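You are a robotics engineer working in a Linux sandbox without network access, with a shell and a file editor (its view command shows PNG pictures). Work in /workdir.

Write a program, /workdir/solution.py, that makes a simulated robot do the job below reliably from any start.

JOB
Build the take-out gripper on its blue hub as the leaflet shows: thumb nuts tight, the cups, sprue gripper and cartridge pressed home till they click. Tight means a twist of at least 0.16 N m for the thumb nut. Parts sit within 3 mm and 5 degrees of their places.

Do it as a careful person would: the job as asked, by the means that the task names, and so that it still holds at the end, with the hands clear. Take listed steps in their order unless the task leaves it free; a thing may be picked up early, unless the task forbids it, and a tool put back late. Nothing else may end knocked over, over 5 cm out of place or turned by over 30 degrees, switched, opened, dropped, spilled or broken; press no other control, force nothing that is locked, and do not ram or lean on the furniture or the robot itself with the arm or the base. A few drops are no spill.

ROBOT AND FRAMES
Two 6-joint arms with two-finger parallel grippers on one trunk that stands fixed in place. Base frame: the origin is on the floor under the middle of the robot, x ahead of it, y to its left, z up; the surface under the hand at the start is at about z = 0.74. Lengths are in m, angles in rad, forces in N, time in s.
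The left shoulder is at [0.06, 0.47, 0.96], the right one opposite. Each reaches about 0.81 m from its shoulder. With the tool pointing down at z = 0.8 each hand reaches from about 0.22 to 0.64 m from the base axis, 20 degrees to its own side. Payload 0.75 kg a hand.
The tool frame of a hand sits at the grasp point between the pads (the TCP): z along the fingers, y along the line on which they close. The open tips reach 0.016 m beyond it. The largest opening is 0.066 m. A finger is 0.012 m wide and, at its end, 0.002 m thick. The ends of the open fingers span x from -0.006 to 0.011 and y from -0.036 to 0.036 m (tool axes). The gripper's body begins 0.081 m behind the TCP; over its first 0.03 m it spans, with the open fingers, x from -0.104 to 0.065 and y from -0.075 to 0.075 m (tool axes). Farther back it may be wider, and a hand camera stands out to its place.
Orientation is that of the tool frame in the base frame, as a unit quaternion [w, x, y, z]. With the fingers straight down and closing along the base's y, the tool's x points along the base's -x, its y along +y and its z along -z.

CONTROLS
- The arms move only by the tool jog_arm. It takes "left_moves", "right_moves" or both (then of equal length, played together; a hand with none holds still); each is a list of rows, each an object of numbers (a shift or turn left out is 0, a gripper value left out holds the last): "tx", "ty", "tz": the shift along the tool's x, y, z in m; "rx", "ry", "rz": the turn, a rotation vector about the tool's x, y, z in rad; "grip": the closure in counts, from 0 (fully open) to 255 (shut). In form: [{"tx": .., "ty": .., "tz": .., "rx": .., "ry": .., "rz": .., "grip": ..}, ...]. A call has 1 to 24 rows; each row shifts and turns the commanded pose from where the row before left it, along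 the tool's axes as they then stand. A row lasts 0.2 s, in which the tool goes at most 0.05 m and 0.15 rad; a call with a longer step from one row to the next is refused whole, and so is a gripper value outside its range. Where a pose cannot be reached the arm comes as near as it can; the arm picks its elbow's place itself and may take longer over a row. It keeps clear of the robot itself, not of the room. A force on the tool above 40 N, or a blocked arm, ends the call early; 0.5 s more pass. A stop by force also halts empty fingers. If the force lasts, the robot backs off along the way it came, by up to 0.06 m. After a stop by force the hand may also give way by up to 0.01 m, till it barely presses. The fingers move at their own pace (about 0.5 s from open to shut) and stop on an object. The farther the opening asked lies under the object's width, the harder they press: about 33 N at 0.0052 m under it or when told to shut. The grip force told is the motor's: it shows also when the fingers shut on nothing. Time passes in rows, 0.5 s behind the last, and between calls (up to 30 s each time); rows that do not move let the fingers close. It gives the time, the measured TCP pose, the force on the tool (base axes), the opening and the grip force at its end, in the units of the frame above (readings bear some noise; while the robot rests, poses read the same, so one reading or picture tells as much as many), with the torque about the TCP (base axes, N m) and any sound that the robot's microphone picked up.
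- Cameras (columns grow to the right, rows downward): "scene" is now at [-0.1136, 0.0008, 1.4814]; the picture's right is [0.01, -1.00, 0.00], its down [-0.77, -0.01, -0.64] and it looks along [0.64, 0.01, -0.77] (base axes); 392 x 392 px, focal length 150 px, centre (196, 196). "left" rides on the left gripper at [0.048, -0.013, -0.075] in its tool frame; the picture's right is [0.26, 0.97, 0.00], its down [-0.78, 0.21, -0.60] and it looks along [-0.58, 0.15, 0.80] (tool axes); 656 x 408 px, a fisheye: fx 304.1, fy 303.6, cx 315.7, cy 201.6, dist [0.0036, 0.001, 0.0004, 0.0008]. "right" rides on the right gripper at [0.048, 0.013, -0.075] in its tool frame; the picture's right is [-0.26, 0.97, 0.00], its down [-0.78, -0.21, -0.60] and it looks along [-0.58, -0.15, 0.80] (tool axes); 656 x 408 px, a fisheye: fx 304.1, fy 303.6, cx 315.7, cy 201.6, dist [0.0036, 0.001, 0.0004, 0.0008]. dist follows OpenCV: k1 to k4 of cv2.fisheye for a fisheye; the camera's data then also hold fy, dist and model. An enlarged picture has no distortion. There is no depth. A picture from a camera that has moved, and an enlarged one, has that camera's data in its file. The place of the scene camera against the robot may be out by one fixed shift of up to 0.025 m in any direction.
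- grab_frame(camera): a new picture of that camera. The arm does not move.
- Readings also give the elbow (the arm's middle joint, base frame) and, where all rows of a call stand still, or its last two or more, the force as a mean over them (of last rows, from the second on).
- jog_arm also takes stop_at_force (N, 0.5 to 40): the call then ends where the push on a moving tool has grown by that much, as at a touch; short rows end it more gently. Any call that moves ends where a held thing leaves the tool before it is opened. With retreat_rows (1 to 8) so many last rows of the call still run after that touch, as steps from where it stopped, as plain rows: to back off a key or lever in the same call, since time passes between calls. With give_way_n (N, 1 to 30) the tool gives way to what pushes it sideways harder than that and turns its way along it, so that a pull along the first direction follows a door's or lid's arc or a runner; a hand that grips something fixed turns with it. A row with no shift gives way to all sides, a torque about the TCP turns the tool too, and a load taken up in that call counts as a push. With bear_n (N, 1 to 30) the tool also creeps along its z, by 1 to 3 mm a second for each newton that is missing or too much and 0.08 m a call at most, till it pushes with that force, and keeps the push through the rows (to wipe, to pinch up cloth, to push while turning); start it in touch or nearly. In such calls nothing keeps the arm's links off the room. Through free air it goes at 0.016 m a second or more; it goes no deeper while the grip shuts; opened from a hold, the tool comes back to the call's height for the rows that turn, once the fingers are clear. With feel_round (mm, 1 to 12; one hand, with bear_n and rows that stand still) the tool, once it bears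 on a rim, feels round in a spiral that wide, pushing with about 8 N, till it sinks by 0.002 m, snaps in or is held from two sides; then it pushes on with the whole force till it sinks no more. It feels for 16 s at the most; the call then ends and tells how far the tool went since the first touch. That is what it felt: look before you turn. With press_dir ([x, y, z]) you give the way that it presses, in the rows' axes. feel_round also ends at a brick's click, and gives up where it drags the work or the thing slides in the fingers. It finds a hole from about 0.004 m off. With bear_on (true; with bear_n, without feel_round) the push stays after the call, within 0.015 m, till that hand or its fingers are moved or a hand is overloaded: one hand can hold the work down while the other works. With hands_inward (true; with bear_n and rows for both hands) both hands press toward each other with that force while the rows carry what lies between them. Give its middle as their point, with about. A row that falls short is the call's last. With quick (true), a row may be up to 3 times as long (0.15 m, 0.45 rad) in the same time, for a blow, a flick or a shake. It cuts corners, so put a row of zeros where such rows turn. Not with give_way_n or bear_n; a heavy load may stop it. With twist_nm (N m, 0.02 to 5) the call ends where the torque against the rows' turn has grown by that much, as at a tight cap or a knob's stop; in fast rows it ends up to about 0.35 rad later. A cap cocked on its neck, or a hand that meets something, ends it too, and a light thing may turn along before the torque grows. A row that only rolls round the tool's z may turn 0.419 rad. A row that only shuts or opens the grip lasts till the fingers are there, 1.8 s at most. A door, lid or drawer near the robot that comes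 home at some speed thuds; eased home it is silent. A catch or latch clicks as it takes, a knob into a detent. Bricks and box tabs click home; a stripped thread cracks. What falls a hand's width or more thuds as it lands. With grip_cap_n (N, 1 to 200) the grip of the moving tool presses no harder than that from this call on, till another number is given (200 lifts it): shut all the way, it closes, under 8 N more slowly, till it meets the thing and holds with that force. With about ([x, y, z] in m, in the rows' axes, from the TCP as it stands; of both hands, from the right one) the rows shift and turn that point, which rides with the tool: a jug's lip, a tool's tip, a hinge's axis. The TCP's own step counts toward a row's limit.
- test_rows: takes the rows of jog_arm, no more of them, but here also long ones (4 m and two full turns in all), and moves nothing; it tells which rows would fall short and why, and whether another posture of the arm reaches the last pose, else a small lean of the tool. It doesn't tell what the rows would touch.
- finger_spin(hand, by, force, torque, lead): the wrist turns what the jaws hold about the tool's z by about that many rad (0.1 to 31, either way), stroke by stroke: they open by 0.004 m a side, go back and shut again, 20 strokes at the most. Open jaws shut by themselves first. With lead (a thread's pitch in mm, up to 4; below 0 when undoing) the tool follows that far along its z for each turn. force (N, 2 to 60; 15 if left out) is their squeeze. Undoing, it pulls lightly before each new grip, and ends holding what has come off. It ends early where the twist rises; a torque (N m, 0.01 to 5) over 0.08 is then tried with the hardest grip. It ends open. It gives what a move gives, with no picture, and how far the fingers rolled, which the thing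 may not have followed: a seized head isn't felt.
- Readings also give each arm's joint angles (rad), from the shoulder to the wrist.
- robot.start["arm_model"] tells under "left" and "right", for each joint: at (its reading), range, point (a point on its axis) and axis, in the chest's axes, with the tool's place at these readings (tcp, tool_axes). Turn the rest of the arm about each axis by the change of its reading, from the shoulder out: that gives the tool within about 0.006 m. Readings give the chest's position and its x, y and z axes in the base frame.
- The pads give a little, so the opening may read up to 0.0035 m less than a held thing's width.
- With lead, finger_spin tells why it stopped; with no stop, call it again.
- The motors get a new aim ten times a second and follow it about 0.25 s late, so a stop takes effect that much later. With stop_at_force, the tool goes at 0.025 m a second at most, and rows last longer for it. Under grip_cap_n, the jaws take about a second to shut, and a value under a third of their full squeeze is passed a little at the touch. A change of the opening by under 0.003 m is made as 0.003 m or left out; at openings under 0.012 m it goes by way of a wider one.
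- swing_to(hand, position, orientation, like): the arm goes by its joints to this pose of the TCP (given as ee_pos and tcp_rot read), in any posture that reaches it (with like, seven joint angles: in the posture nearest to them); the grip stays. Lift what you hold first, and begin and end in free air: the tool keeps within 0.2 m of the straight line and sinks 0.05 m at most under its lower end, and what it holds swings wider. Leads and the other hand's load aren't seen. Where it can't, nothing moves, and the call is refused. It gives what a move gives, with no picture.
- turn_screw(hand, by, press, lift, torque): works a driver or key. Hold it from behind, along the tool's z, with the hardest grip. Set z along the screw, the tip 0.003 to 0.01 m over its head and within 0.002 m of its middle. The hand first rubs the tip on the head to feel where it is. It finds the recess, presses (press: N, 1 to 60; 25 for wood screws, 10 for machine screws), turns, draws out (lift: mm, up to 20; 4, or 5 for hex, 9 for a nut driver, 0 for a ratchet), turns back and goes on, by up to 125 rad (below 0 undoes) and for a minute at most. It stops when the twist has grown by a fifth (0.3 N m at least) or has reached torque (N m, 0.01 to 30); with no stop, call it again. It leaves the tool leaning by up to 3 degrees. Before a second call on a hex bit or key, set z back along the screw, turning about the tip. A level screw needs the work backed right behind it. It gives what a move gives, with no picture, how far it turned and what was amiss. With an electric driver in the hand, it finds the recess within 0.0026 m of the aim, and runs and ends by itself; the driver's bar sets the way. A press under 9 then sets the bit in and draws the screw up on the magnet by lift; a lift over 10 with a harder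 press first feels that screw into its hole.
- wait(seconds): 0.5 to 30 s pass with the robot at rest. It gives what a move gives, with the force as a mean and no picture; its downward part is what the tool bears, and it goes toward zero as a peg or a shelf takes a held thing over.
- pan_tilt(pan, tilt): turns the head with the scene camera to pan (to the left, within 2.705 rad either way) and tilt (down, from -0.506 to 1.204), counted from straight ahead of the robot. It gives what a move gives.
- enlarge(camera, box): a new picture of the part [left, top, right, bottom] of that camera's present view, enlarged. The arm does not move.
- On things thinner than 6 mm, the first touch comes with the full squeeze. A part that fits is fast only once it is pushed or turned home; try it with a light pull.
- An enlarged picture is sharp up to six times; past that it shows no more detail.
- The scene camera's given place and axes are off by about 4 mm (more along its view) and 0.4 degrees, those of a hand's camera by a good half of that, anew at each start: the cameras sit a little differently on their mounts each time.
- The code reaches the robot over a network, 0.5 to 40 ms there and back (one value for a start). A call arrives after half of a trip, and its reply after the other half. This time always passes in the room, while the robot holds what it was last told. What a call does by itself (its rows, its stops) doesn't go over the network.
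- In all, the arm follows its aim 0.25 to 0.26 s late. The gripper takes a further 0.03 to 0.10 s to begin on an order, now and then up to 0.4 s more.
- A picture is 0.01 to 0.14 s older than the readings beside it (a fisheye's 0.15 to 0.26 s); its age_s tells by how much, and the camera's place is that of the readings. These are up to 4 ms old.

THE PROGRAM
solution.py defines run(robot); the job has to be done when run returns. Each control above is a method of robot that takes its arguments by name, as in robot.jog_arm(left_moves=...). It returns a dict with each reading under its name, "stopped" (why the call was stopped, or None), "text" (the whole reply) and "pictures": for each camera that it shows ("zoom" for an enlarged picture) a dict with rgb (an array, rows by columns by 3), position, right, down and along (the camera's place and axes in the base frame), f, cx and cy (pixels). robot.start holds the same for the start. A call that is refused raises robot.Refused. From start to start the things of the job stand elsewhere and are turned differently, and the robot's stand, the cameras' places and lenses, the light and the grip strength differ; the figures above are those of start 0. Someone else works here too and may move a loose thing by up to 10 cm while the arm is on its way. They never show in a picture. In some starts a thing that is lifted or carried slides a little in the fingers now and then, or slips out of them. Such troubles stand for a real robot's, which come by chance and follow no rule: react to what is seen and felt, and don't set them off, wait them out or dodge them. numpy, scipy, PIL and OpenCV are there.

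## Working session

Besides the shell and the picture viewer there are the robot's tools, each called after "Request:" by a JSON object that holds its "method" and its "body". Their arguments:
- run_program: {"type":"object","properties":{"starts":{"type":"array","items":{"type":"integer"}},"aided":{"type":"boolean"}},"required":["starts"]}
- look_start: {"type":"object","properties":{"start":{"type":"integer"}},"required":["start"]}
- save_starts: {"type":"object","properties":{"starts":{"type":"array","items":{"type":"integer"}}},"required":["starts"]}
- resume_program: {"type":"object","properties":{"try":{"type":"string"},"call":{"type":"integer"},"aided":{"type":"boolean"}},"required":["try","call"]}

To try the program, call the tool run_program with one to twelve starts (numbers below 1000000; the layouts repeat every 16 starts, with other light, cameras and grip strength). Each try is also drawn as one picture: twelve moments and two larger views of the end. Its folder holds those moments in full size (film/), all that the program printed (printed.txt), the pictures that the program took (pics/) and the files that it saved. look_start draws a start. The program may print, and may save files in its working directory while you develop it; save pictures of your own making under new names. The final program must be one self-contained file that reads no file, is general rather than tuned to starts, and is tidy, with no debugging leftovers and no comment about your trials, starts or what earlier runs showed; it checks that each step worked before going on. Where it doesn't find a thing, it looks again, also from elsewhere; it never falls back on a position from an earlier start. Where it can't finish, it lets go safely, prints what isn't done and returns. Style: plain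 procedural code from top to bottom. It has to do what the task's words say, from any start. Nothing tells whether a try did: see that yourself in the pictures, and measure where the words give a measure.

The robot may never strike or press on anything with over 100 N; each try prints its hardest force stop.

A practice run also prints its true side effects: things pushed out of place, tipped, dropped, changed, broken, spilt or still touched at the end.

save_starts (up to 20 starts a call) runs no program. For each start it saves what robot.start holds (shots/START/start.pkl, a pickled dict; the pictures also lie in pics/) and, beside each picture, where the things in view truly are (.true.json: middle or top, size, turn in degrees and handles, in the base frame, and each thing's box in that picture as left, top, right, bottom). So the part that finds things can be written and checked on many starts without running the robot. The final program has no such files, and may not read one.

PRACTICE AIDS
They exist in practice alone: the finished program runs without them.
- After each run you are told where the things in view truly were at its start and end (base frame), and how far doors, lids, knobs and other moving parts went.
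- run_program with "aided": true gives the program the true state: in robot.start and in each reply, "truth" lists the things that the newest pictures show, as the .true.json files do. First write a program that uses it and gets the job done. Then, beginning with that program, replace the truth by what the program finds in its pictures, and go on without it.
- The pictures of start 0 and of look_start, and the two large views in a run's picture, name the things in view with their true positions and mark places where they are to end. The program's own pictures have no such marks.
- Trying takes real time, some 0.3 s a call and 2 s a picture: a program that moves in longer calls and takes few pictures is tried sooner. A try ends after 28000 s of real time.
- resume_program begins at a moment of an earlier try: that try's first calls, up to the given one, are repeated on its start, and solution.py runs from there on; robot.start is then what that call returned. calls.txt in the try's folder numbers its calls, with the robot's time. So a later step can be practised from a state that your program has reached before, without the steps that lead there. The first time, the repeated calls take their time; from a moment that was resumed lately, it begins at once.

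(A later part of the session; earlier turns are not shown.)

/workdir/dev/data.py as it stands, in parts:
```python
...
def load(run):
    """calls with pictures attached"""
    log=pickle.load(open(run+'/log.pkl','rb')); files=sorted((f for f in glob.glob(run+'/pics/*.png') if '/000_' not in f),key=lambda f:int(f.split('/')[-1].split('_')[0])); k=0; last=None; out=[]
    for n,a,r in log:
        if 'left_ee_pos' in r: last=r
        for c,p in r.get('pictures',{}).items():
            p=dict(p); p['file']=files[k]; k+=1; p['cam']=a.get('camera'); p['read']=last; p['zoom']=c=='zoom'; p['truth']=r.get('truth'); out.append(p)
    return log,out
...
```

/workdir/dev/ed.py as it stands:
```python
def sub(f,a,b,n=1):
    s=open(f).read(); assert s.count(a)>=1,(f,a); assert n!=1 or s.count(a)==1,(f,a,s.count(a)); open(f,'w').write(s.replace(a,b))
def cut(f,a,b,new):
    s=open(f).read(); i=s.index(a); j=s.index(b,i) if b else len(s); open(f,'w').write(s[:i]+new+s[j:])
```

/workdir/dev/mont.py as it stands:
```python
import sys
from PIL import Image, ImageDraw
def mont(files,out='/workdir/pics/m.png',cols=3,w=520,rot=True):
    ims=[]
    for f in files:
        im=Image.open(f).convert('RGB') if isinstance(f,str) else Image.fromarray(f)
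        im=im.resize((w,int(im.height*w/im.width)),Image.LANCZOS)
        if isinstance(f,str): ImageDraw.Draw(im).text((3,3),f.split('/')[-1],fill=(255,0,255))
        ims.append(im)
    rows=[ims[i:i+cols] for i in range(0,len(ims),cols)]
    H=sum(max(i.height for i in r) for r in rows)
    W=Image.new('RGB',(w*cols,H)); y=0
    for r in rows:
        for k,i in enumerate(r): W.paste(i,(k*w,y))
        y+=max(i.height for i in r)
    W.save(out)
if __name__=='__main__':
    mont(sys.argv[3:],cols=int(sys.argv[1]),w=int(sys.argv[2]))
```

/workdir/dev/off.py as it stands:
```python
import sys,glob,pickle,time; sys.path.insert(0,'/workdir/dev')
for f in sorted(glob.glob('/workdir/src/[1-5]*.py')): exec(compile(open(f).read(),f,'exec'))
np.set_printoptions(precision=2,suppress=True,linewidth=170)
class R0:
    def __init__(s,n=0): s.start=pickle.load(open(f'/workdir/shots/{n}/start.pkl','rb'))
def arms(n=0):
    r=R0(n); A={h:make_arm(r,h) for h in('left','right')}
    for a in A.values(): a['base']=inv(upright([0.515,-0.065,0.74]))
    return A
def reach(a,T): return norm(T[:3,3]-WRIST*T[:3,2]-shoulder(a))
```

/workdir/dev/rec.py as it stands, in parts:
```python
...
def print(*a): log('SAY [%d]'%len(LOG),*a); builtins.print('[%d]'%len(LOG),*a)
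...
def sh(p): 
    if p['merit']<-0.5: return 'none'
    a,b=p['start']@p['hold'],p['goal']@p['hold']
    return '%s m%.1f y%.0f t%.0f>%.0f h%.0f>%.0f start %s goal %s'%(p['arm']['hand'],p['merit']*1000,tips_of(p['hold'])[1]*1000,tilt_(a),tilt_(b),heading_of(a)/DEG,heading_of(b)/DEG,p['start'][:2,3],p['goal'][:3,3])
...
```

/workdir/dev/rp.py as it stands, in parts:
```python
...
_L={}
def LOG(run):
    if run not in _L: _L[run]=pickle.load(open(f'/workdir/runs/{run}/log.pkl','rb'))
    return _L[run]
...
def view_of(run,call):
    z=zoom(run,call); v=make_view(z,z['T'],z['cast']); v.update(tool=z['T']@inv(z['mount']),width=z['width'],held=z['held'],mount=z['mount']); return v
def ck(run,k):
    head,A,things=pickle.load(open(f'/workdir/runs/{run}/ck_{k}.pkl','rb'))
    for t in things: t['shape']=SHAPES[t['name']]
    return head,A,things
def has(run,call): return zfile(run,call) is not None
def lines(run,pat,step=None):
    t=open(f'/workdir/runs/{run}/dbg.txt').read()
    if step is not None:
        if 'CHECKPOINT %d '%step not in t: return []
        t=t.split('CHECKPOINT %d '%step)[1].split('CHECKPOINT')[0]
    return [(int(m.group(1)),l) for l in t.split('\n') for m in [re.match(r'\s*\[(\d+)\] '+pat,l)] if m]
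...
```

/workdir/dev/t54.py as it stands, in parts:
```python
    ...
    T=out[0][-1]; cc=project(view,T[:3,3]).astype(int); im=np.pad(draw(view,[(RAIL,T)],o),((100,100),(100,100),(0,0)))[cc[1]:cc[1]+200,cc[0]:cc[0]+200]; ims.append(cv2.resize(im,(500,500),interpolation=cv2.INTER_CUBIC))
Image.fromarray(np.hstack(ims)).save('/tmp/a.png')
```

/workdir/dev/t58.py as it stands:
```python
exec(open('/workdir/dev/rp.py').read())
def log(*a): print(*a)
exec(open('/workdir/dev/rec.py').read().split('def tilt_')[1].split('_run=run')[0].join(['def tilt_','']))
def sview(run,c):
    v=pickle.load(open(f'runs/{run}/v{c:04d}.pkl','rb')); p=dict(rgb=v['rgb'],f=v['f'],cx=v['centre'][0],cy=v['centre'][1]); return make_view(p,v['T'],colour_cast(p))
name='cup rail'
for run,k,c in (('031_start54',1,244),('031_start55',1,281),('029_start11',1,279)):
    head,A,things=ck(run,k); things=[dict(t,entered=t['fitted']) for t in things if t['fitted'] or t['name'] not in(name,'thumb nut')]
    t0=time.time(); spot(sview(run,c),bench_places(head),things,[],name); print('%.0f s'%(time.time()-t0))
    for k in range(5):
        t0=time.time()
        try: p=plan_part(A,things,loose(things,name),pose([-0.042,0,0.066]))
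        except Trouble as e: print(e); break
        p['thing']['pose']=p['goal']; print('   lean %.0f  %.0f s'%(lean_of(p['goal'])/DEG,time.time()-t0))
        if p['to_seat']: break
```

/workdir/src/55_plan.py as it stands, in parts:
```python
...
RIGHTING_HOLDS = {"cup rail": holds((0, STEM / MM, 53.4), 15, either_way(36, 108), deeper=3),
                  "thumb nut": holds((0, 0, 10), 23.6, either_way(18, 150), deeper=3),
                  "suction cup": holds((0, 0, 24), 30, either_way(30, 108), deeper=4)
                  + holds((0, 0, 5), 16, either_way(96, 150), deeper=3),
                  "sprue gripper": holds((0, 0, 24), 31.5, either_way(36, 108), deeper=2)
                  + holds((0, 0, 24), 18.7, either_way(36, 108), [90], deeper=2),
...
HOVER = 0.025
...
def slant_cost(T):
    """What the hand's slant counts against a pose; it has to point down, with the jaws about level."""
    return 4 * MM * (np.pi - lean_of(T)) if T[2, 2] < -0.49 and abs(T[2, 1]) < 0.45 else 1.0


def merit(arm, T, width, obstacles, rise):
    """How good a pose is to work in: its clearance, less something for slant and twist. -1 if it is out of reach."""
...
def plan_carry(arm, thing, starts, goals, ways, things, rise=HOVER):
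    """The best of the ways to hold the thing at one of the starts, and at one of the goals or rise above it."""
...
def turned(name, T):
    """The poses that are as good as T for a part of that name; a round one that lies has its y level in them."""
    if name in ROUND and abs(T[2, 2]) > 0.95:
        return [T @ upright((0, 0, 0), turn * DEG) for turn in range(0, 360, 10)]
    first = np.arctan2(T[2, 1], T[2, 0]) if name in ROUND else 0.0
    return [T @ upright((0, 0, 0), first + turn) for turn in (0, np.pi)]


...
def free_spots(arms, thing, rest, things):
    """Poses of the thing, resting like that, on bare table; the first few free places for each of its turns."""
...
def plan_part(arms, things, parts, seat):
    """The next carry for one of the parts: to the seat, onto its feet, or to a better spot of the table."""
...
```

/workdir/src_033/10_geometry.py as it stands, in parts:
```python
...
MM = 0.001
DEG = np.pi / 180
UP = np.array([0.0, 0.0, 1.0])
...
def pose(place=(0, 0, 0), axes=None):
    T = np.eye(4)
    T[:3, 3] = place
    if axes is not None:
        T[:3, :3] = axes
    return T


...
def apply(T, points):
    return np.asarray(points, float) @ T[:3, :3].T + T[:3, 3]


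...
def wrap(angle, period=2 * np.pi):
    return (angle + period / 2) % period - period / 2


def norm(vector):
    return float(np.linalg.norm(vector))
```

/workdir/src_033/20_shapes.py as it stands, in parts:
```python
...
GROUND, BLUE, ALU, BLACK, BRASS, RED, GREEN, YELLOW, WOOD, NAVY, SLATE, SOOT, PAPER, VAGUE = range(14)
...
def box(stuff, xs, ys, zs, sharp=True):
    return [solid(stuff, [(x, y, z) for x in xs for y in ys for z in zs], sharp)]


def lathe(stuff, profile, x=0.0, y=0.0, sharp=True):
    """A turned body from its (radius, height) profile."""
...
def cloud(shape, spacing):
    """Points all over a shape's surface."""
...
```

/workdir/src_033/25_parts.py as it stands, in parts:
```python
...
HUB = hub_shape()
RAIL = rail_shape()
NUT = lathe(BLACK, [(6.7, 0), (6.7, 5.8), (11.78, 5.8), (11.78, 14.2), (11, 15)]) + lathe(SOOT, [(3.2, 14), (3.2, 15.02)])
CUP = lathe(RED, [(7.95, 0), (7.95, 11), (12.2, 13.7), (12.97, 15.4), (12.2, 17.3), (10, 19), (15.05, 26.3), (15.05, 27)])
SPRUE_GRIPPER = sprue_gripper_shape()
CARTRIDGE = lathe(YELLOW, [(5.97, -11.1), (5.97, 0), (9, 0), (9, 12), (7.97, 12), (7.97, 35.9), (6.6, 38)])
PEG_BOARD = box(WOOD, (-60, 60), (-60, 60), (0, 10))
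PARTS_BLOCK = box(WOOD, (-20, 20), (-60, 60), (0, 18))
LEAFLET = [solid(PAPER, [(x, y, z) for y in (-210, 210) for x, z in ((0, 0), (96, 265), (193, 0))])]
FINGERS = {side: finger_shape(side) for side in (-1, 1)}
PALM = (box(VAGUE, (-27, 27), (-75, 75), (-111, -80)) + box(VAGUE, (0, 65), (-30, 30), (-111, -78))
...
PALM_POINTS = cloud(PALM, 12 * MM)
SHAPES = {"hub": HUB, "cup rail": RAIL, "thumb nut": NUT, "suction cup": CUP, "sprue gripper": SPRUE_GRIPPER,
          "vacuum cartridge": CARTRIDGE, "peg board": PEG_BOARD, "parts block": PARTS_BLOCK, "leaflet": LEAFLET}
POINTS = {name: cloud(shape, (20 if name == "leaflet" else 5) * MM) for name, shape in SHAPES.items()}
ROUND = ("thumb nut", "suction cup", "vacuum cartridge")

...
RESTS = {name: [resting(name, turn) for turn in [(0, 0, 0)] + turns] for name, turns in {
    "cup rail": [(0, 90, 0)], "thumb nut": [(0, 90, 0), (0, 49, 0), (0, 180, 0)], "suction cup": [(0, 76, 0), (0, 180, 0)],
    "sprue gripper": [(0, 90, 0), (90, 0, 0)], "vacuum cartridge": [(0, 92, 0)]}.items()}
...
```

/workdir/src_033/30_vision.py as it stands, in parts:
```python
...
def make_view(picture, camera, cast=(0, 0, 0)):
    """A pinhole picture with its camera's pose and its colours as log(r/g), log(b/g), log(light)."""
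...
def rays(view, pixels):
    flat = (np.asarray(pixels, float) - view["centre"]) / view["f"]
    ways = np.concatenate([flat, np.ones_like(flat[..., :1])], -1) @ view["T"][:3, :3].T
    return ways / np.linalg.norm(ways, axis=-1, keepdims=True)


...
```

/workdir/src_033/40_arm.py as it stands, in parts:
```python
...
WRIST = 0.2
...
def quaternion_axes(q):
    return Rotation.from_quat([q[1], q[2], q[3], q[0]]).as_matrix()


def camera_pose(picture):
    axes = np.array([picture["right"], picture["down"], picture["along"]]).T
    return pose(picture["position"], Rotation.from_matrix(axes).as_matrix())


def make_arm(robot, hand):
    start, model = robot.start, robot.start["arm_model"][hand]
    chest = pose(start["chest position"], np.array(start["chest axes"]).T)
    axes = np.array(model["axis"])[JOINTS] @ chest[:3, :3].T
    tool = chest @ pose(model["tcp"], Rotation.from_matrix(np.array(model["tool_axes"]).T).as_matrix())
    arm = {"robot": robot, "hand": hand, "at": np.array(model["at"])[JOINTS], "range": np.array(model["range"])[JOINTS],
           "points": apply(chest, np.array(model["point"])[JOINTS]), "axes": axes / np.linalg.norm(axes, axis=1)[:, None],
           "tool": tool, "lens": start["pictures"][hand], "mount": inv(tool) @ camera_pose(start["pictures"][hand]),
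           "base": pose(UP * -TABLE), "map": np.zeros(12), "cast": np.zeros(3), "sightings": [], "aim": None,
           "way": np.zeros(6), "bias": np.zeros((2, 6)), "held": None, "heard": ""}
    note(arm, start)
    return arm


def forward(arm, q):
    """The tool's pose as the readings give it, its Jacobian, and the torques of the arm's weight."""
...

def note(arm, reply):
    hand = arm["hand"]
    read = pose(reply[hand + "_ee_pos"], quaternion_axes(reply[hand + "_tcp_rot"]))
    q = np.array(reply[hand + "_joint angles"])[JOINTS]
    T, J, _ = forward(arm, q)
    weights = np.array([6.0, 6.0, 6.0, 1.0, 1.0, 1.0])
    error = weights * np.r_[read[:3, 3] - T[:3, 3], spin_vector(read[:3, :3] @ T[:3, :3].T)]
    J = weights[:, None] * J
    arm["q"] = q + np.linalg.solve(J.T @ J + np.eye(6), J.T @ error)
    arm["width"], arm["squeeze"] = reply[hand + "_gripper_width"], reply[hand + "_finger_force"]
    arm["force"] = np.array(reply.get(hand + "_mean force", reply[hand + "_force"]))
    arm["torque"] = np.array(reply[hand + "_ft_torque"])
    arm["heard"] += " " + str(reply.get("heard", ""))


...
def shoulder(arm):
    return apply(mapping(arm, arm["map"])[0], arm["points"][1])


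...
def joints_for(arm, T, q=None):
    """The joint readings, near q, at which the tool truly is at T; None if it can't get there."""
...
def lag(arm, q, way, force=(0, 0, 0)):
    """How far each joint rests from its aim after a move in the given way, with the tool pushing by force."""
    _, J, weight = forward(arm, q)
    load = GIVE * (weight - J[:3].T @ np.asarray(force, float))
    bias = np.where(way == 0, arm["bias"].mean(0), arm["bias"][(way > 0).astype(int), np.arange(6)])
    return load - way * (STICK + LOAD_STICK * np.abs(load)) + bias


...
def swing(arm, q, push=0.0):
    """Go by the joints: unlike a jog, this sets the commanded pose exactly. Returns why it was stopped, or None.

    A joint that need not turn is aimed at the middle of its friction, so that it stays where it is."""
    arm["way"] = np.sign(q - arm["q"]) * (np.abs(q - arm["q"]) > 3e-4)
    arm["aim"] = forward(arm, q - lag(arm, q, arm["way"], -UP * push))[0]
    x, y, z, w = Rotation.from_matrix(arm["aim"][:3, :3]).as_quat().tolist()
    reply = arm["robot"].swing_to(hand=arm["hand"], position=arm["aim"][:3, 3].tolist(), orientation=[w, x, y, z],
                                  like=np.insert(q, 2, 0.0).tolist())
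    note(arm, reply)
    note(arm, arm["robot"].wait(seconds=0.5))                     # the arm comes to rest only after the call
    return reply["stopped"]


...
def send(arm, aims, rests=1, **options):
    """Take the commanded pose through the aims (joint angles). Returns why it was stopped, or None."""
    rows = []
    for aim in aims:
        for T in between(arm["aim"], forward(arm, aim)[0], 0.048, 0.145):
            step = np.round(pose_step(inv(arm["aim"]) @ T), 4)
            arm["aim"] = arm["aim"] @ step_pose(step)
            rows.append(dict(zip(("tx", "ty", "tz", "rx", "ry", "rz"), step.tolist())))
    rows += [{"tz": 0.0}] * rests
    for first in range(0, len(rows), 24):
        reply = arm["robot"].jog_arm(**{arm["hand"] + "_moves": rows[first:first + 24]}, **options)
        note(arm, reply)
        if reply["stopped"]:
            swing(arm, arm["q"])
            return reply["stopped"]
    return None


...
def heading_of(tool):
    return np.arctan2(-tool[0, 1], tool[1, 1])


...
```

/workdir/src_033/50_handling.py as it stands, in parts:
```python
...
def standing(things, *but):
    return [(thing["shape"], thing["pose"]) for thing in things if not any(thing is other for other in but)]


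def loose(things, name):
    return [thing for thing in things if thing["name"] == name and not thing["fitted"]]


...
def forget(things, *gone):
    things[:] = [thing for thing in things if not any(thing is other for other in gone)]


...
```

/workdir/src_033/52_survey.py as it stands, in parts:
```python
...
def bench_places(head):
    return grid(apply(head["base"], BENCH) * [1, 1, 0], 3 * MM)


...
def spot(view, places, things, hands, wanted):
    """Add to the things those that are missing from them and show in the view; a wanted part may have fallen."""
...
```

```bash
cd /workdir && cat > dev/t63.py <<'E'
exec(open('/workdir/dev/rp.py').read())
A=arms(0); print(A['right']['range'].T,A['left']['range'].T)
def info(run,call,hand):
    n,k,r=LOG(run)[call-1]
    if hand+'_ee_pos' not in r: return
    print(call,n,np.array(r[hand+'_joint angles']),np.array(k.get('like',[])),np.array(k.get('position',[]))*1000,r[hand+'_force'],len(k.get(hand+'_moves',[])),'other',np.array(r[('left' if hand=='right' else 'right')+'_ee_pos'])*1000)
for c in (433,434,435,437,451,452,455,456,457,478,479,496,515,516): info('033_start67',c,'right')
print(LOG('033_start67')[454][2]['text'][:1200]); print(LOG('033_start67')[455][2]['text'][:600])
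for c in (474,476,477,478): info('033_start62',c,'left')
print(LOG('033_start62')[475][2]['text'][:900])
E
python3 dev/t63.py
```

```text
[[-3.05 -1.82  0.03 -3.05 -1.83 -3.05]
 [ 3.05  1.22  3.11  3.05  2.2   3.05]] [[-3.05 -1.82  0.03 -3.05 -1.83 -3.05]
 [ 3.05  1.22  3.11  3.05  2.2   3.05]]
433 jog_arm [ 1.41  0.98  0.    0.88 -0.53  1.7  -0.99] [] [] [-1.1, -5.2, 1.1] 11 other [ 297.6  383.  1013.4]
434 swing_to [ 1.41  0.98  0.    0.88 -0.53  1.69 -0.99] [ 1.41  0.98  0.    0.88 -0.53  1.69 -0.99] [242.34  12.36 859.61] [1.0, 5.0, -2.2] 0 other [ 297.6  383.  1013.4]
435 wait [ 1.41  0.98  0.    0.88 -0.53  1.69 -0.99] [] [] [0.8, 4.6, -2.1] 0 other [ 297.6  383.1 1013.4]
437 jog_arm [ 1.32  0.87  0.    1.14 -0.61  1.53 -0.94] [] [] [-0.3, 1.6, 1.7] 13 other [ 297.6  383.1 1013.4]
451 jog_arm [ 1.42  0.97  0.    0.9  -0.53  1.69 -0.98] [] [] [-0.3, -5.3, 0.6] 11 other [ 297.6  383.1 1013.4]
452 swing_to [ 1.42  0.98  0.    0.88 -0.54  1.7  -0.98] [ 1.42  0.98  0.    0.88 -0.54  1.69 -0.98] [235.59  12.31 846.49] [-0.8, -7.3, 1.2] 0 other [ 297.6  383.1 1013.4]
455 jog_arm [ 1.32  0.87  0.    1.14 -0.61  1.53 -0.94] [] [] [-0.6, 1.3, 2.1] 14 other [ 297.6  383.1 1013.4]
456 swing_to [ 1.32  0.87  0.    1.14 -0.61  1.53 -0.94] [ 1.33  0.96  0.    1.14 -0.62  1.46 -0.89] [286.72 -29.37 788.02] [0.5, 1.8, 1.6] 0 other [ 297.6  383.1 1013.4]
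457 wait [ 1.32  0.87  0.    1.15 -0.61  1.53 -0.94] [] [] [-0.2, 2.0, 0.7] 0 other [ 297.6  383.1 1013.4]
478 jog_arm [ 1.32  0.87  0.    1.15 -0.62  1.52 -0.93] [] [] [-1.2, -2.3, 4.7] 15 other [ 299.2  381.4 1014.2]
479 swing_to [ 1.32  0.87  0.    1.15 -0.62  1.52 -0.93] [ 1.33  0.96  0.    1.14 -0.63  1.46 -0.88] [287.24 -28.78 787.52] [0.7, 0.6, 1.6] 0 other [ 299.8  381.2 1014.1]
496 jog_arm [ 1.3   0.84  0.    1.22 -0.55  1.41 -0.94] [] [] [0.0, 0.2, 0.3] 13 other [ 299.   381.3 1013.3]
515 jog_arm [ 1.3   0.84  0.    1.21 -0.55  1.42 -0.94] [] [] [-0.9, -0.6, 2.3] 14 other [ 297.9  382.7 1012.4]
516 swing_to [ 1.3   0.84  0.    1.21 -0.55  1.42 -0.94] [ 1.3   0.9   0.    1.21 -0.56  1.37 -0.9 ] [286.31 -33.2  785.5 ] [-0.4, -0.4, 2.7] 0 other [ 298.1  382.6 1012.4]
clock: 640.4
left_ee_pos: [0.2976, 0.3831, 1.0134]
left_tcp_rot: [0.021, 0.006, 1.0, 0.001]
left_force: [-0.1, -0.2, 0.0]
left_ft_torque: [-0.01, 0.04, -0.02]
left_gripper_width: 0.0659
left_finger_force: 0.1
left_joint angles: [0.363, -0.363, 0.0, 2.096, -0.016, 1.37, 0.354]
left_elbow: [0.0131, 0.4879, 1.2619]
right_ee_pos: [0.2879, -0.0361, 0.8282]
right_tcp_rot: [0.13, 0.876, -0.332, 0.324]
right_force: [-0.6, 1.3, 2.1]
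right_ft_torque: [0.05, 0.11, 0.01]
right_gripper_width: 0.0429
right_finger_force: 0.1
right_joint angles: [1.325, 0.871, 0.0, 1.143, -0.614, 1.529, -0.939]
right_elbow: [0.125, -0.21, 1.1079]
right hand out of reach, approached as far as the arm can: row 10 (row 10: the arm would meet the robot's body; short by 0.014 m and 0.0 rad)
right joints allow a turn about the tool's z of: [3.84, -2.094]
chest position: [0.0001, 0.0001, 0.96]
chest axes: [[1.0, 0.0, 0.0], [0.0, 1.0, 0.0], [0.0, 0.0, 1.0]]
head pan, tilt: [0.002, 0.852]
clock: 641.0
left_ee_pos: [0.2976, 0.3831, 1.0134]
left_tcp_rot: [0.021, 0.006, 1.0, 0.001]
left_force: [-0.2, 0.2, 0.1]
left_ft_torque: [0.03, 0.01, 0.02]
left_gripper_width: 0.0659
left_finger_force: 0.1
left_joint angles: [0.363, -0.363, 0.0, 2.096, -0.016, 1.37, 0.354]
left_elbow: [0.0131, 0.4879, 1.2619]
right_ee_pos: [0.2879, -0.036, 0.828]
right_tcp_rot: [0.129, 0.876, -0.331, 0.325]
right_force: [0.5, 1.8, 1.6]
right_ft_torque: [0.08, 0.13, 0.11]
right_gripper_width: 0.0429
right_finger_force: 0.0
right_joint angles: [1.325, 0.871, 0.0, 1.143, -0.614, 1.529, -0.939]
right_elbow: [0.125
474 wait [ 0.9   0.99  0.    1.09  0.79  1.04 -1.72] [] [] [-2.3, 4.2, 1.4] 0 other [ 297.2 -415.8 1013.7]
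476 jog_arm [ 1.29  1.08  0.    0.82 -0.6   1.67 -1.06] [] [] [1.7, -7.7, -2.7] 21 other [ 297.1 -415.8 1013.7]
477 jog_arm [ 1.29  1.09  0.    0.82 -0.6   1.67 -1.06] [] [] [1.6, -8.3, -2.7] 7 other [ 297.1 -415.9 1013.7]
478 jog_arm [ 1.29  1.08  0.    0.83 -0.6   1.66 -1.06] [] [] [1.5, -5.5, -2.2] 7 other [ 297.1 -415.9 1013.7]
clock: 664.4
left_ee_pos: [0.3065, 0.0167, 0.7998]
left_tcp_rot: [-0.17, 0.875, 0.327, 0.314]
left_force: [1.7, -7.7, -2.7]
left_ft_torque: [0.07, 0.05, 0.03]
left_gripper_width: 0.0145
left_finger_force: 33.1
left_joint angles: [1.292, 1.084, 0.0, 0.822, -0.599, 1.669, -1.061]
left_elbow: [0.1409, 0.1879, 1.048]
left hand out of reach, approached as far as the arm can: row 17 (row 17: the arm would meet the robot's body; short by 0.006 m and 0.105 rad)
right_ee_pos: [0.2971, -0.4158, 1.0137]
right_tcp_rot: [0.026, 0.019, 0.999, -0.026]
right_force: [1.0, 0.8, 0.6]
right_ft_torque: [0.02, -0.03, 0.03]
right_gripper_width: 0.066
right_finger_force: 0.0
right_joint angles: [0.276, -0.394, 0.0, 2.122, -0.065, 1.382, 0.325]
right_elbow: [0.0019, -0.486, 1.2601]
left joints allow a turn about the tool's z of: [0.0, -4.014]
chest position: [-0.0001, -0.0001, 0.96]
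chest axes: [[1.0, 0.0, 0.0],
```

View /workdir/runs/033_start62/film/11_672s.png

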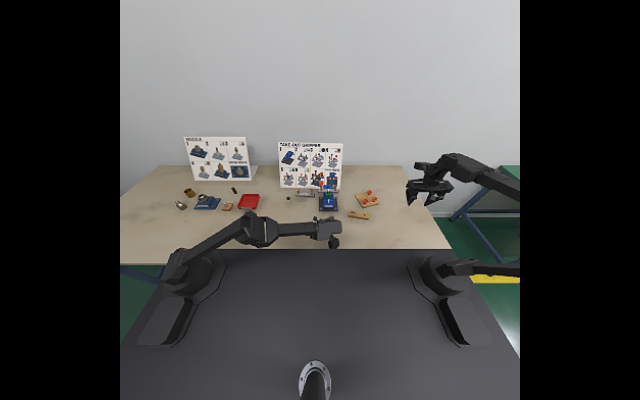

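```bash
cd /workdir && cat > dev/t64.py <<'E'
exec(open('/workdir/dev/rp.py').read())
for n in (0,1,2):
    s=pickle.load(open(f'/workdir/shots/{n}/start.pkl','rb')); p=s['pictures']['scene']; v=make_view(p,camera_pose(p))
    g=np.asarray(p['rgb']).mean(2)
    for col in (60,100,300,330):
        rows=[r for r in range(150,330) if g[r-2,col]>100 and g[r+1,col]<75]
        if rows:
            w=rays(v,[[col,rows[-1]]])[0]; e=v['T'][:3,3]
            print(n,col,rows[-1],[np.round((e+w*(z-e[2])/w[2])[:2],3) for z in (0.74,0.85,0.87,0.893)])
print(s['arm_model']['left']['point'])
# poses at which the jog fell short on the body
for d in sorted(glob.glob('/workdir/runs/0[23][0-9]_start*')):
    run=os.path.basename(d)
    try: L=LOG(run)
    except Exception: continue
    for i,(n,k,r) in enumerate(L):
        if "robot's body" in r.get('text','') and n=='jog_arm':
            hand='left' if 'left_moves' in k else 'right'; T=pose(r[hand+'_ee_pos'],quaternion_axes(r[hand+'_tcp_rot'])); P=apply(T,PALM_POINTS)
            dd=np.hypot(np.maximum(P[:,0]-0.13,0),np.maximum(P[:,2]-0.88,0)); j=np.argmin(dd)
            print(run,i+1,hand,P[j]*1000,PALM_POINTS[j]*1000,re.findall(r'row \d+: the arm[^)]*',r['text']),len(k[hand+'_moves']))
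    _L.clear()
E
python3 dev/t64.py
```

```text
0 60 315 [array([-0.1 ,  0.53]), array([-0.1 ,  0.45]), array([-0.1 ,  0.43]), array([-0.1 ,  0.42])]
0 100 237 [array([0.22, 0.51]), array([0.17, 0.43]), array([0.16, 0.42]), array([0.15, 0.4 ])]
0 300 236 [array([ 0.23, -0.54]), array([ 0.18, -0.46]), array([ 0.17, -0.45]), array([ 0.16, -0.43])]
0 330 297 [array([-0.04, -0.55]), array([-0.05, -0.47]), array([-0.05, -0.45]), array([-0.05, -0.44])]
1 60 270 [array([0.23, 0.6 ]), array([0.18, 0.51]), array([0.17, 0.49]), array([0.16, 0.48])]
1 100 266 [array([0.23, 0.42]), array([0.18, 0.35]), array([0.17, 0.34]), array([0.16, 0.33])]
1 300 244 [array([ 0.22, -0.62]), array([ 0.17, -0.53]), array([ 0.16, -0.51]), array([ 0.15, -0.49])]
1 330 329 [array([-0.12, -0.52]), array([-0.12, -0.44]), array([-0.12, -0.43]), array([-0.11, -0.41])]
2 60 251 [array([0.2 , 0.52]), array([0.15, 0.44]), array([0.14, 0.43]), array([0.13, 0.41])]
2 100 243 [array([0.2 , 0.36]), array([0.15, 0.3 ]), array([0.15, 0.29]), array([0.14, 0.28])]
2 300 206 [array([ 0.2 , -0.63]), array([ 0.15, -0.54]), array([ 0.15, -0.52]), array([ 0.14, -0.5 ])]
2 330 231 [array([ 0.05, -0.69]), array([ 0.03, -0.59]), array([ 0.02, -0.57]), array([ 0.02, -0.55])]
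[[0.06, 0.47, -0.0481], [0.06, 0.47, 0.0], [0.06, 0.47, 0.0], [0.1625, 0.334, 0.254], [0.2825, 0.1749, 0.2713], [0.3424, 0.0953, 0.2799], [0.3409, 0.0971, 0.1752]]
033_start62 476 left [154.75 -90.31 853.06] [-104.  -30. -160.] ["row 17: the arm would meet the robot's body; short by 0.006 m and 0.105 rad"] 21
033_start62 477 left [154.6  -90.46 852.93] [-104.  -30. -160.] ["row 5: the arm would meet the robot's body; short by 0.011 m and 0.017 rad"] 7
033_start62 478 left [153.88 -89.12 852.61] [-104.  -30. -160.] ["row 5: the arm would meet the robot's body; short by 0.012 m and 0.017 rad"] 7
033_start62 479 left [153.88 -89.22 852.81] [-104.  -30. -160.] ["row 2: the arm would meet the robot's body; short by 0.007 m and 0.122 rad"] 6
033_start62 480 left [154.94 -90.06 853.39] [-104.  -30. -160.] ["row 5: the arm would meet the robot's body; short by 0.012 m and 0.017 rad"] 7
033_start67 437 right [131.59  64.95 881.77] [-104.   30. -160.] ["row 9: the arm would meet the robot's body; short by 0.014 m and 0.0 rad"] 13
033_start67 455 right [131.64  64.19 881.51] [-104.   30. -160.] ["row 10: the arm would meet the robot's body; short by 0.014 m and 0.0 rad"] 14
033_start67 478 right [131.61  63.85 881.11] [-104.   30. -160.] ["row 10: the arm would meet the robot's body; short by 0.003 m and 0.0 rad"] 15
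033_start67 496 right [134.67  58.81 886.12] [-104.   30. -160.] ["row 9: the arm would meet the robot's body; short by 0.004 m and 0.0 rad"] 13
033_start67 515 right [135.63  58.81 885.43] [-104.   30. -160.] ["row 11: the arm would meet the robot's body; short by 0.015 m and 0.0 rad"] 14
033_start67 533 right [133.89  58.79 885.44] [-104.   30. -160.] ["row 9: the arm would meet the robot's body; short by 0.005 m and 0.0 rad"] 13
033_start67 551 right [130.93  65.98 881.8 ] [-104.   30. -160.] ["row 9: the arm would meet the robot's body; short by 0.004 m and 0.0 rad"] 14
```

```bash
cd /workdir && grep -E "^plan vac|lost|found" runs/033_start63/dbg.txt | tail -22 | cut -c1-260 | head -12; grep -B12 -E "^plan vac" runs/033_start63/dbg.txt | grep survey | tail -3; cat > dev/t65.py <<'E'
exec(open('/workdir/dev/t58.py').read().split("name='cup rail'")[0])
run='033_start63'; head,A,things=ck(run,3); name='vacuum cartridge'
c=[c for c,l in lines(run,'survey',3)][5]
forget(things,*loose(things,name)); spot(sview(run,c),bench_places(head),things,[],name)
t=loose(things,name)[0]; print(t['pose'])
p=plan_part(A,things,[t],pose([0.0909,0,0.066]))
print(p['goal'])
goals=free_spots(A,t,RESTS[name][0],things)
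for h in A: print(h,sh(plan_carry(A[h],t,turned(name,t['pose']),goals,RIGHTING_HOLDS[name],things)))
for h in A: print(h,sh(plan_carry(A[h],t,turned(name,p['goal']),goals,RIGHTING_HOLDS[name],things)))
E
python3 dev/t65.py
```

```text
  lost sprue gripper 0.05 [ 3.45 -0.45 66.    0.    0.   -0.43]
  lost suction cup 0.04 [  26.42  -92.84   12.04 -113.56   14.37  127.22]
  found sprue gripper 0.92 [-17.6  -78.41  12.94  12.65  40.98 -19.49]
plan vacuum cartridge [(14.2, True)] right m5.2 y0 t27>27 h-30>40 start [-0.06 -0.2 ] goal [0.09 0.   0.07]
  lost vacuum cartridge 0.22 [103.09  -6.7   66.     0.     0.    40.  ]
  found vacuum cartridge 0.80 [   1.68 -186.54    8.62  -70.5    62.18   77.29]
plan vacuum cartridge [(3.4, False), (3.4, False), (2.9, False), (3.2, False)] right m6.5 y0 t5>-2 h97>20 start [ 0.   -0.19] goal [-0.24  0.01  0.01]
plan vacuum cartridge [(3.3, False), (3.2, False), (2.6, False), (3.1, False)] right m6.1 y0 t-3>-2 h92>20 start [ 0.   -0.19] goal [-0.24  0.01  0.01]
  found vacuum cartridge 0.93 [-129.49  -74.1    16.26  -42.45   98.45   37.33]
plan vacuum cartridge [(3.0, False), (2.9, False), (-1.1, False), (2.8, False)] right m5.1 y0 t4>16 h50>20 start [-0.13 -0.07] goal [-0.24  0.01  0.01]
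plan vacuum cartridge [(3.2, False), (3.3, False), (3.3, False), (3.3, False), (2.0, False), (2.8, False), (2.7, False), (3.0, False), (3.2, False), (3.1, False)] right m6.2 y0 t1>4 h19>20 start [-0.24  0.01] goal [-0.24  0.01  0.01]
plan vacuum cartridge [(3.2, False), (3.3, False), (3.3, False), (3.3, False), (2.0, False), (2.7, False), (2.7, False), (3.0, False), (3.2, False), (3.1, False)] right m6.2 y0 t-4>-2 h20>20 start [-0.24  0.02] goal [-0.24  0.01  0.01]
  [1221] survey 13
  [1265] survey 13
  [1307] survey 13
  found vacuum cartridge 0.94 [-240.     16.04   10.27  -16.67   93.12   14.34]
[[-0.07 -0.34  0.94 -0.24]
 [-0.04  0.94  0.33  0.02]
 [-1.   -0.01 -0.07  0.01]
 [ 0.    0.    0.    1.  ]]
plan vacuum cartridge [(3.2, False), (3.3, False), (3.3, False), (3.3, False), (2.0, False), (2.7, False), (2.7, False), (3.0, False), (3.2, False), (3.1, False)] right m6.2 y0 t-4>-2 h20>20 start [-0.24  0.02] goal [-0.24  0.01  0.01]
[[-0.03 -0.34  0.94 -0.24]
 [-0.01  0.94  0.34  0.01]
 [-1.   -0.   -0.03  0.01]
 [ 0.    0.    0.    1.  ]]
left none
right none
left none
right right m2.1 y0 t-32>60 h20>-20 start [-0.24  0.01] goal [-0.12  0.06  0.01]
```

```bash
cd /workdir && cat >> dev/t65.py <<'E'
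q=plan_carry(A['right'],t,turned(name,p['goal']),goals,RIGHTING_HOLDS[name],things); a=A['right']
for S in (q['start'],min(turned(name,t['pose']),key=lambda T:norm(T-q['start'])),q['goal']):
    T=S@q['hold']; w=T[:3,3]+UP*HOVER-WRIST*T[:3,2]-shoulder(a)
    print(norm(w),wrap(heading_of(T)-np.arctan2(w[1],w[0]))/DEG,joints_for(a,T),slant_cost(T),merit(a,T,0.028,standing(things,t),HOVER))
E
python3 dev/t65.py | tail -3
```

```text
0.5787131874088263 -33.8753533059085 [0.94 1.14 0.79 0.32 1.66 0.52] 0.0022340214425527415 0.0023667569470917343
0.5857009465830134 -33.82403146345803 [0.93 1.19 0.7  0.34 1.73 0.53] 0.002391719966967685 -1.0
0.5568121864709712 -93.34582607259274 [ 1.28  1.11  0.99 -1.07  1.33  2.03] 0.00418879020478639 0.0019273818736673964
```

```bash
cd /workdir && for s in 64 65 66 68 69; do echo == $s; grep -E "locate thumb|TRUTH|DROP" runs/033_start$s/dbg.txt | sed -n '/DROP.*thumb/,$p' | sed 's/  */ /g' | cut -c1-130 | head -24; done
```

```text
== 64
DROP 382 thumb nut right [ 20.22 28.03 137.16 -1.01 1.79 74.58]
 TRUTH [([-93.0, 210.0, 7.0], -63.0, 0), ([-51.0, 358.0, 7.0], 0.0, 180)]
 [409] locate thumb nut 0.87 [-0.59 0.04 0.08 0. 0. -0. ]
 [413] locate thumb nut 0.86 [ 0.11 -0.17 -0.07 0. 0. 0. ]
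DROP 423 thumb nut left wild [-126.84 177.08 27.86 3.72 17.53 -46.57]
 TRUTH [([-159.0, 213.0, 7.0], 151.0, 180), ([-51.0, 358.0, 7.0], 0.0, 180)]
 [448] locate thumb nut 0.00 [0. 0. 0. 0. 0. 0.]
 TRUTH [([-159.0, 213.0, 7.0], 151.0, 180), ([-51.0, 358.0, 7.0], 0.0, 180)]
 [466] locate thumb nut 0.99 [ -6.62 -0.27 8.56 -124.85 92.44 -37.19]
 [471] locate thumb nut 0.80 [-0.09 0.77 0.58 3.08 -0. 0.03]
 [475] locate thumb nut 0.00 [ 0. 0. 0. -0. 0. -0.]
 TRUTH [([-159.0, 213.0, 7.0], 151.0, 180), ([-51.0, 358.0, 7.0], 0.0, 180)]
 [493] locate thumb nut 0.67 [-2.7 -1.77 -5.9 0. 0. -0. ]
 [497] locate thumb nut 0.84 [ -0.72 -0.11 21.06 -88.24 -152.84 2.24]
 [507] locate thumb nut 0.79 [ 1.26 -0.15 0.41 -2.54 4.86 0.06]
 [513] locate thumb nut 0.74 [-2.02 0.35 0.99 -4.84 17.1 0.15]
 TRUTH [([-159.0, 213.0, 7.0], 151.0, 180), ([-51.0, 358.0, 7.0], 0.0, 180)]
 [531] locate thumb nut 0.78 [ -3.23 -0.28 1.67 -41.28 0.35 -144.02]
 [537] locate thumb nut 0.69 [ 4.21 1.06 3.61 -1.15 -8.6 0.16]
 [541] locate thumb nut 0.76 [-4.15 -1.48 -3.4 -3.02 4.11 0.61]
DROP 567 thumb nut left wild [-136.01 95.28 29.85 -19.91 128.94 -5.55]
 TRUTH [([-100.0, 94.0, 7.0], 163.0, 180), ([-51.0, 358.0, 7.0], 0.0, 180)]
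 [594] locate thumb nut 0.78 [ 1.54 -3.27 -6.29 0. 0. 0. ]
 [598] locate thumb nut 0.66 [ 0.05 -0.28 -0.27 0. 0. -0. ]
== 65
DROP 166 thumb nut left wild [-59.57 254.27 24.73 8.1 19.92 -39.59]
 TRUTH [([-89.0, 295.0, 7.0], 160.0, 180), ([-29.0, 147.0, 7.0], -71.0, 0)]
 [192] locate thumb nut 0.78 [ 2.64 3.87 -5.63 0. 0. -0. ]
 [196] locate thumb nut 0.72 [ 0.41 -0.02 -0.59 0. 0. -0. ]
DROP 208 thumb nut left wild [-158.05 163.98 30.6 -12.08 24.96 -50.4 ]
 TRUTH [([-183.0, 163.0, 7.0], 139.0, 180), ([-29.0, 147.0, 7.0], -71.0, 0)]
 [238] locate thumb nut 0.81 [-2.1 0.64 2.63 0. 0. -0. ]
 [242] locate thumb nut 0.80 [ 0.52 0.09 -0.74 0. 0. 0. ]
== 66
DROP 323 thumb nut right [-150.3 83.17 23.1 -0.28 -0.07 59.99]
 TRUTH [([48.0, 281.0, 7.0], -123.0, 0), ([-150.0, 84.0, 31.0], -60.0, 1)]
 [350] locate thumb nut 0.90 [ 0.17 1.44 -1.17 0. 0. 0. ]
 [354] locate thumb nut 0.85 [-0.56 -0.29 0.59 0. 0. 0. ]
DROP 363 thumb nut left [-28.16 214.5 17.87 -0.11 -0.22 -15.77]
 TRUTH [([48.0, 281.0, 7.0], -123.0, 0), ([-150.0, 84.0, 31.0], -60.0, 1)]
 [389] locate thumb nut 0.00 [0. 0. 0. 0. 0. 0.]
 TRUTH [([48.0, 281.0, 7.0], -123.0, 0), ([-150.0, 84.0, 31.0], -60.0, 1)]
 [407] locate thumb nut 0.00 [ 0. 0. 0. 0. -0. -0.]
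 TRUTH [([48.0, 281.0, 7.0], -123.0, 0), ([-150.0, 84.0, 31.0], -60.0, 1)]
 [421] locate thumb nut 0.89 [ 0.62 -0.76 -0.22 0. 0. -0. ]
 [425] locate thumb nut 0.88 [ 0.15 -0.19 -0.56 0. 0. 0. ]
 TRUTH [([48.0, 281.0, 7.0], -123.0, 0), ([-150.0, 84.0, 31.0], -60.0, 1)]
 [461] locate thumb nut 0.84 [-0.31 0.31 -0.08 0. 0. 0. ]
 [465] locate thumb nut 0.86 [ 0.44 -0.45 -0.97 0. 0. -0. ]
DROP 474 thumb nut right [-101.44 71.19 44.97 -0.5 -0.02 59.37]
 TRUTH [([-997.0, 2354.0, -733.0], -10.0, 0), ([-108.0, 73.0, 7.0], -148.0, 180)]
 [501] locate thumb nut 0.85 [ 3.83 -1.8 9.06 27.29 1.91 158.29]
 [506] locate thumb nut 0.81 [-0.85 1.04 1.97 -0.22 1.63 0. ]
 [511] locate thumb nut 0.83 [ 0.46 0.01 0.05 0.25 -1.82 0. ]
 TRUTH [([-997.0, 2354.0, -733.0], -10.0, 0), ([-153.0, 109.0, 12.0], 98.0, 90)]
 [568] locate thumb nut 0.88 [18.68 -0.93 10.62 -1.63 1.78 -0.03]
 [573] locate thumb nut 0.82 [-2.59 -0.28 0.53 -0.6 -0.25 0.01]
 [577] locate thumb nut 0.99 [ 2.59 0.93 -1.14 0.47 -0.13 -0.01]
== 68
DROP 342 thumb nut left [-38.27 186.75 32.48 -0.21 -0.53 -44.37]
 TRUTH [([-40.0, 188.0, 7.0], -133.0, 0), ([-74.0, 198.0, 7.0], -128.0, 0)]
 [369] locate thumb nut 0.79 [-0.16 0.46 0.9 0. 0. -0. ]
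 [373] locate thumb nut 0.84 [ 0.07 0.29 -0.24 0. 0. 0. ]
DROP 382 thumb nut left [-161.63 104.2 16.35 -0.32 -0.25 -60.07]
 TRUTH [([-162.0, 105.0, 7.0], -154.0, 0), ([-74.0, 198.0, 7.0], -128.0, 0)]
 [407] locate thumb nut 0.00 [0. 0. 0. 0. 0. 0.]
 TRUTH [([-162.0, 105.0, 7.0], -154.0, 0), ([-74.0, 198.0, 7.0], -128.0, 0)]
 [421] locate thumb nut 0.86 [ 0.83 0.74 1.52 0. 0. -0. ]
 [425] locate thumb nut 0.85 [-0.04 0.79 -0.16 0. 0. 0. ]
DROP 435 thumb nut right wild [-98.72 65.44 66.75 11.68 22.07 65.92]
 TRUTH [([-527.0, 391.0, -733.0], -24.0, 180), ([-74.0, 198.0, 7.0], -128.0, 0)]
== 69
DROP 469 thumb nut right wild [ 7.83 18.75 96.06 -3.86 -10.91 56.34]
 TRUTH [([13.0, -5.0, 78.0], -94.0, 90), ([-39.0, 102.0, 7.0], -105.0, 0)]
 [496] locate thumb nut 0.98 [-0.59 0.11 0.52 0. 0. 0. ]
 [500] locate thumb nut 0.81 [ 0.16 -0.06 -0.34 0. 0. -0. ]
DROP 516 thumb nut left wild [-38.52 102.28 27.77 -18.92 11.73 -12.92]
 TRUTH [([13.0, -5.0, 78.0], -94.0, 90), ([-49.0, 71.0, 12.0], 85.0, 152)]
 TRUTH [([13.0, -5.0, 78.0], -94.0, 90), ([-49.0, 71.0, 12.0], 85.0, 152)]
 TRUTH [([13.0, -5.0, 78.0], -94.0, 90), ([-49.0, 71.0, 12.0], 85.0, 152)]
 TRUTH [([13.0, -5.0, 78.0], -94.0, 90), ([-49.0, 71.0, 12.0], 85.0, 152)]
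 TRUTH [([13.0, -5.0, 78.0], -94.0, 90), ([-49.0, 71.0, 12.0], 85.0, 152)]
 [666] locate thumb nut 0.74 [ 3.4 0.36 5.93 -3.37 19.78 0.37]
 [671] locate thumb nut 0.95 [ 1.38 -1.51 4.07 -10.59 5.5 2.3 ]
 [676] locate thumb nut 0.83 [ 1.3 -0.07 -1.04 -0.11 0.75 -0.01]
 [680] locate thumb nut 0.83 [-0.28 -0.31 0.22 0.19 -0.09 0.01]
DROP 705 thumb nut left [-208.93 13.43 29.67 137.67 115.4 0.05]
```

```bash
cd /workdir && cat > dev/t66.py <<'E'
exec(open('/workdir/dev/rp.py').read())
cases=[('033_start64',409),('033_start64',413),('033_start64',493),('033_start64',497),('033_start64',594),('033_start64',598),('033_start65',192),('033_start65',196),('033_start66',501),('033_start66',568),('033_start66',577),('033_start69',666)]
ims=[]
for run,c in cases:
    if not has(run,c): print('no',run,c); continue
    v=view_of(run,c); im=(255*(v['rgb']/255)**0.55).astype(np.uint8).copy(); cv2.putText(im,run[-2:]+' %d'%c,(4,40),0,1.2,(255,255,0),3); ims.append(im)
mont(ims,'/tmp/a.png',4,330)
E
python3 dev/t66.py
```

```text
(no output)
```

View /tmp/a.png

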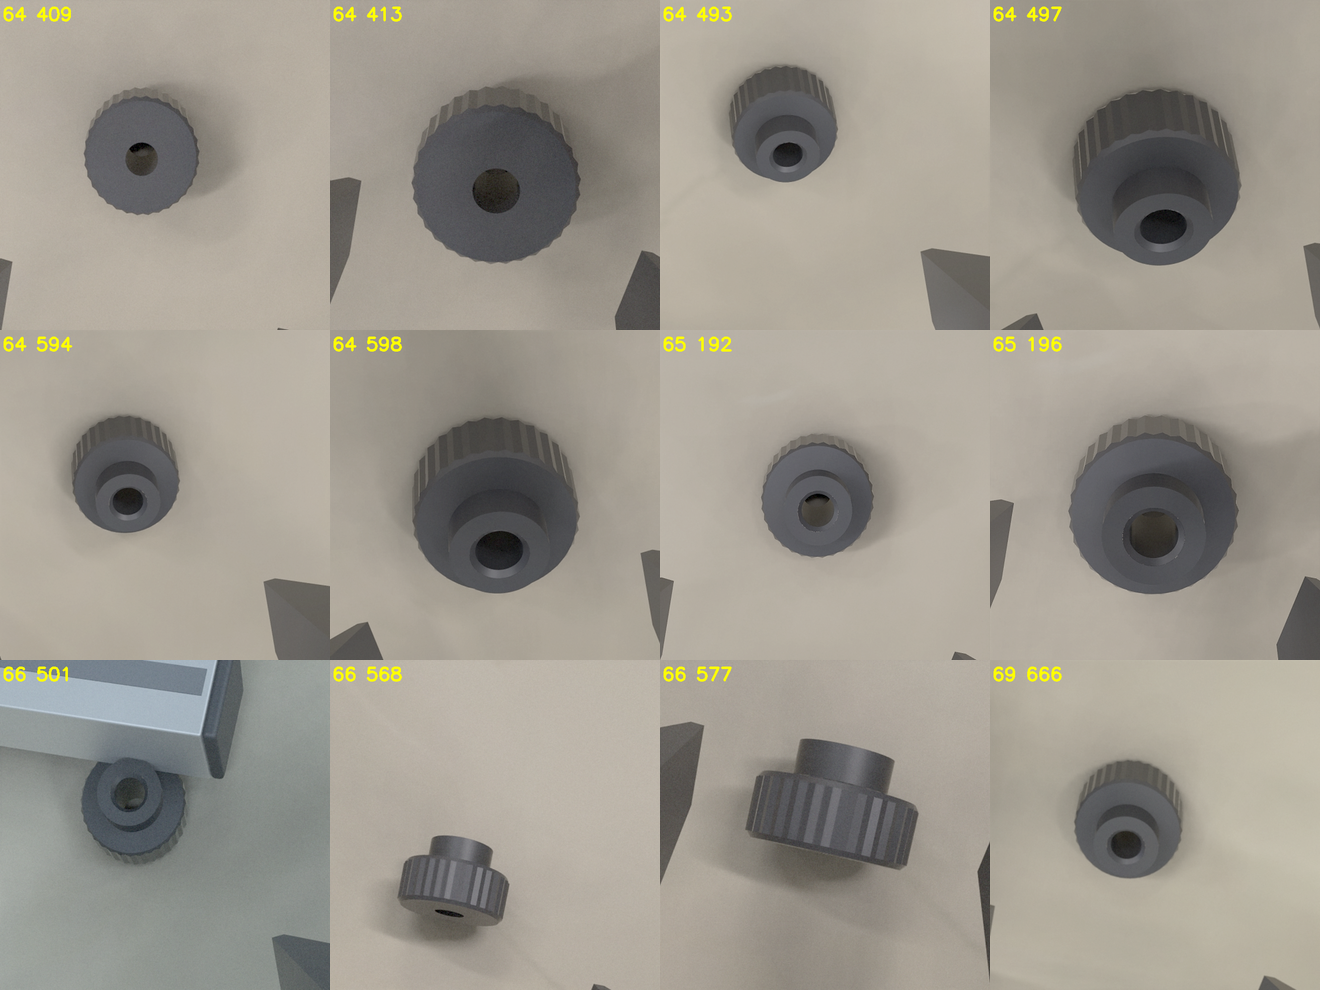

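```bash
cd /workdir && cat dev/ed.py && cat > /tmp/e1.py <<'E'
import sys; sys.path.insert(0,'/workdir/dev')
from ed import *
S='/workdir/src/'
# shapes
sub(S+'25_parts.py','''NUT = lathe(BLACK, [(6.7, 0), (6.7, 5.8), (11.78, 5.8), (11.78, 14.2), (11, 15)]) + lathe(SOOT, [(3.2, 14), (3.2, 15.02)])
''','''NUT = (lathe(BLACK, [(6.7, 0), (6.7, 5.8), (11.78, 5.8), (11.78, 14.2), (11, 15)])
       + lathe(SOOT, [(3.2, 14), (3.2, 15.02)]) + lathe(SOOT, [(3.2, -0.02), (3.2, 1)]))
''')
sub(S+'25_parts.py','''FINGERS = {side''','''DECK = box(VAGUE, (-100, 170), (-550, 550), (740, 900))           # the robot's own, in the base frame
FINGERS = {side''')
sub(S+'25_parts.py','''SHAPES = {"hub": HUB, "cup rail": RAIL, "thumb nut": NUT, "suction cup": CUP, "sprue gripper": SPRUE_GRIPPER,
          "vacuum cartridge": CARTRIDGE, "peg board": PEG_BOARD, "parts block": PARTS_BLOCK, "leaflet": LEAFLET}
POINTS = {name: cloud(shape, (20 if name == "leaflet" else 5) * MM) for name, shape in SHAPES.items()}
''','''PARTS = {"cup rail": RAIL, "thumb nut": NUT, "suction cup": CUP, "sprue gripper": SPRUE_GRIPPER, "vacuum cartridge": CARTRIDGE}
SHAPES = {"hub": HUB, "deck": DECK, "peg board": PEG_BOARD, "parts block": PARTS_BLOCK, "leaflet": LEAFLET, **PARTS}
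POINTS = {name: cloud(shape, 5 * MM) for name, shape in PARTS.items()}
''')
# arm
sub(S+'40_arm.py','''"sightings": [], "aim": None,
           "way"''','''"sightings": [],
           "way"''')
sub(S+'40_arm.py','''    note(arm, start)
    return arm
''','''    note(arm, start)
    arm["aim"] = forward(arm, arm["q"])[0]
    return arm
''')
cut(S+'40_arm.py','''    arm["aim"] = forward(arm, q - lag(arm, q, arm["way"], -UP * push))[0]
''','''    note(arm, reply)
    note(arm, arm["robot"].wait(''','''    aim = forward(arm, q - lag(arm, q, arm["way"], -UP * push))[0]
    x, y, z, w = Rotation.from_matrix(aim[:3, :3]).as_quat().tolist()
    try:
        reply = arm["robot"].swing_to(hand=arm["hand"], position=aim[:3, 3].tolist(), orientation=[w, x, y, z],
                                      like=np.insert(q, 2, 0.0).tolist())
    except arm["robot"].Refused:
        return None                                               # nothing moved, and the old aim still holds
    arm["aim"] = aim
''')
sub(S+'40_arm.py','''            swing(arm, arm["q"])
            return reply["stopped"]''','''            arm["aim"] = forward(arm, arm["q"])[0]
            swing(arm, arm["q"])
            return reply["stopped"]''')
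E
python3 /tmp/e1.py; sed -n '/^def swing/,/^def glide/p' src/40_arm.py
```

```text
def sub(f,a,b,n=1):
    s=open(f).read(); assert s.count(a)>=1,(f,a); assert n!=1 or s.count(a)==1,(f,a,s.count(a)); open(f,'w').write(s.replace(a,b))
def cut(f,a,b,new):
    s=open(f).read(); i=s.index(a); j=s.index(b,i) if b else len(s); open(f,'w').write(s[:i]+new+s[j:])
def swing(arm, q, push=0.0):
    """Go by the joints: unlike a jog, this sets the commanded pose exactly. Returns why it was stopped, or None.

    A joint that need not turn is aimed at the middle of its friction, so that it stays where it is."""
    arm["way"] = np.sign(q - arm["q"]) * (np.abs(q - arm["q"]) > 3e-4)
    aim = forward(arm, q - lag(arm, q, arm["way"], -UP * push))[0]
    x, y, z, w = Rotation.from_matrix(aim[:3, :3]).as_quat().tolist()
    try:
        reply = arm["robot"].swing_to(hand=arm["hand"], position=aim[:3, 3].tolist(), orientation=[w, x, y, z],
                                      like=np.insert(q, 2, 0.0).tolist())
    except arm["robot"].Refused:
        return None                                               # nothing moved, and the old aim still holds
    arm["aim"] = aim
    note(arm, reply)
    note(arm, arm["robot"].wait(seconds=0.5))                     # the arm comes to rest only after the call
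    return reply["stopped"]


def glide(arm, q):
```

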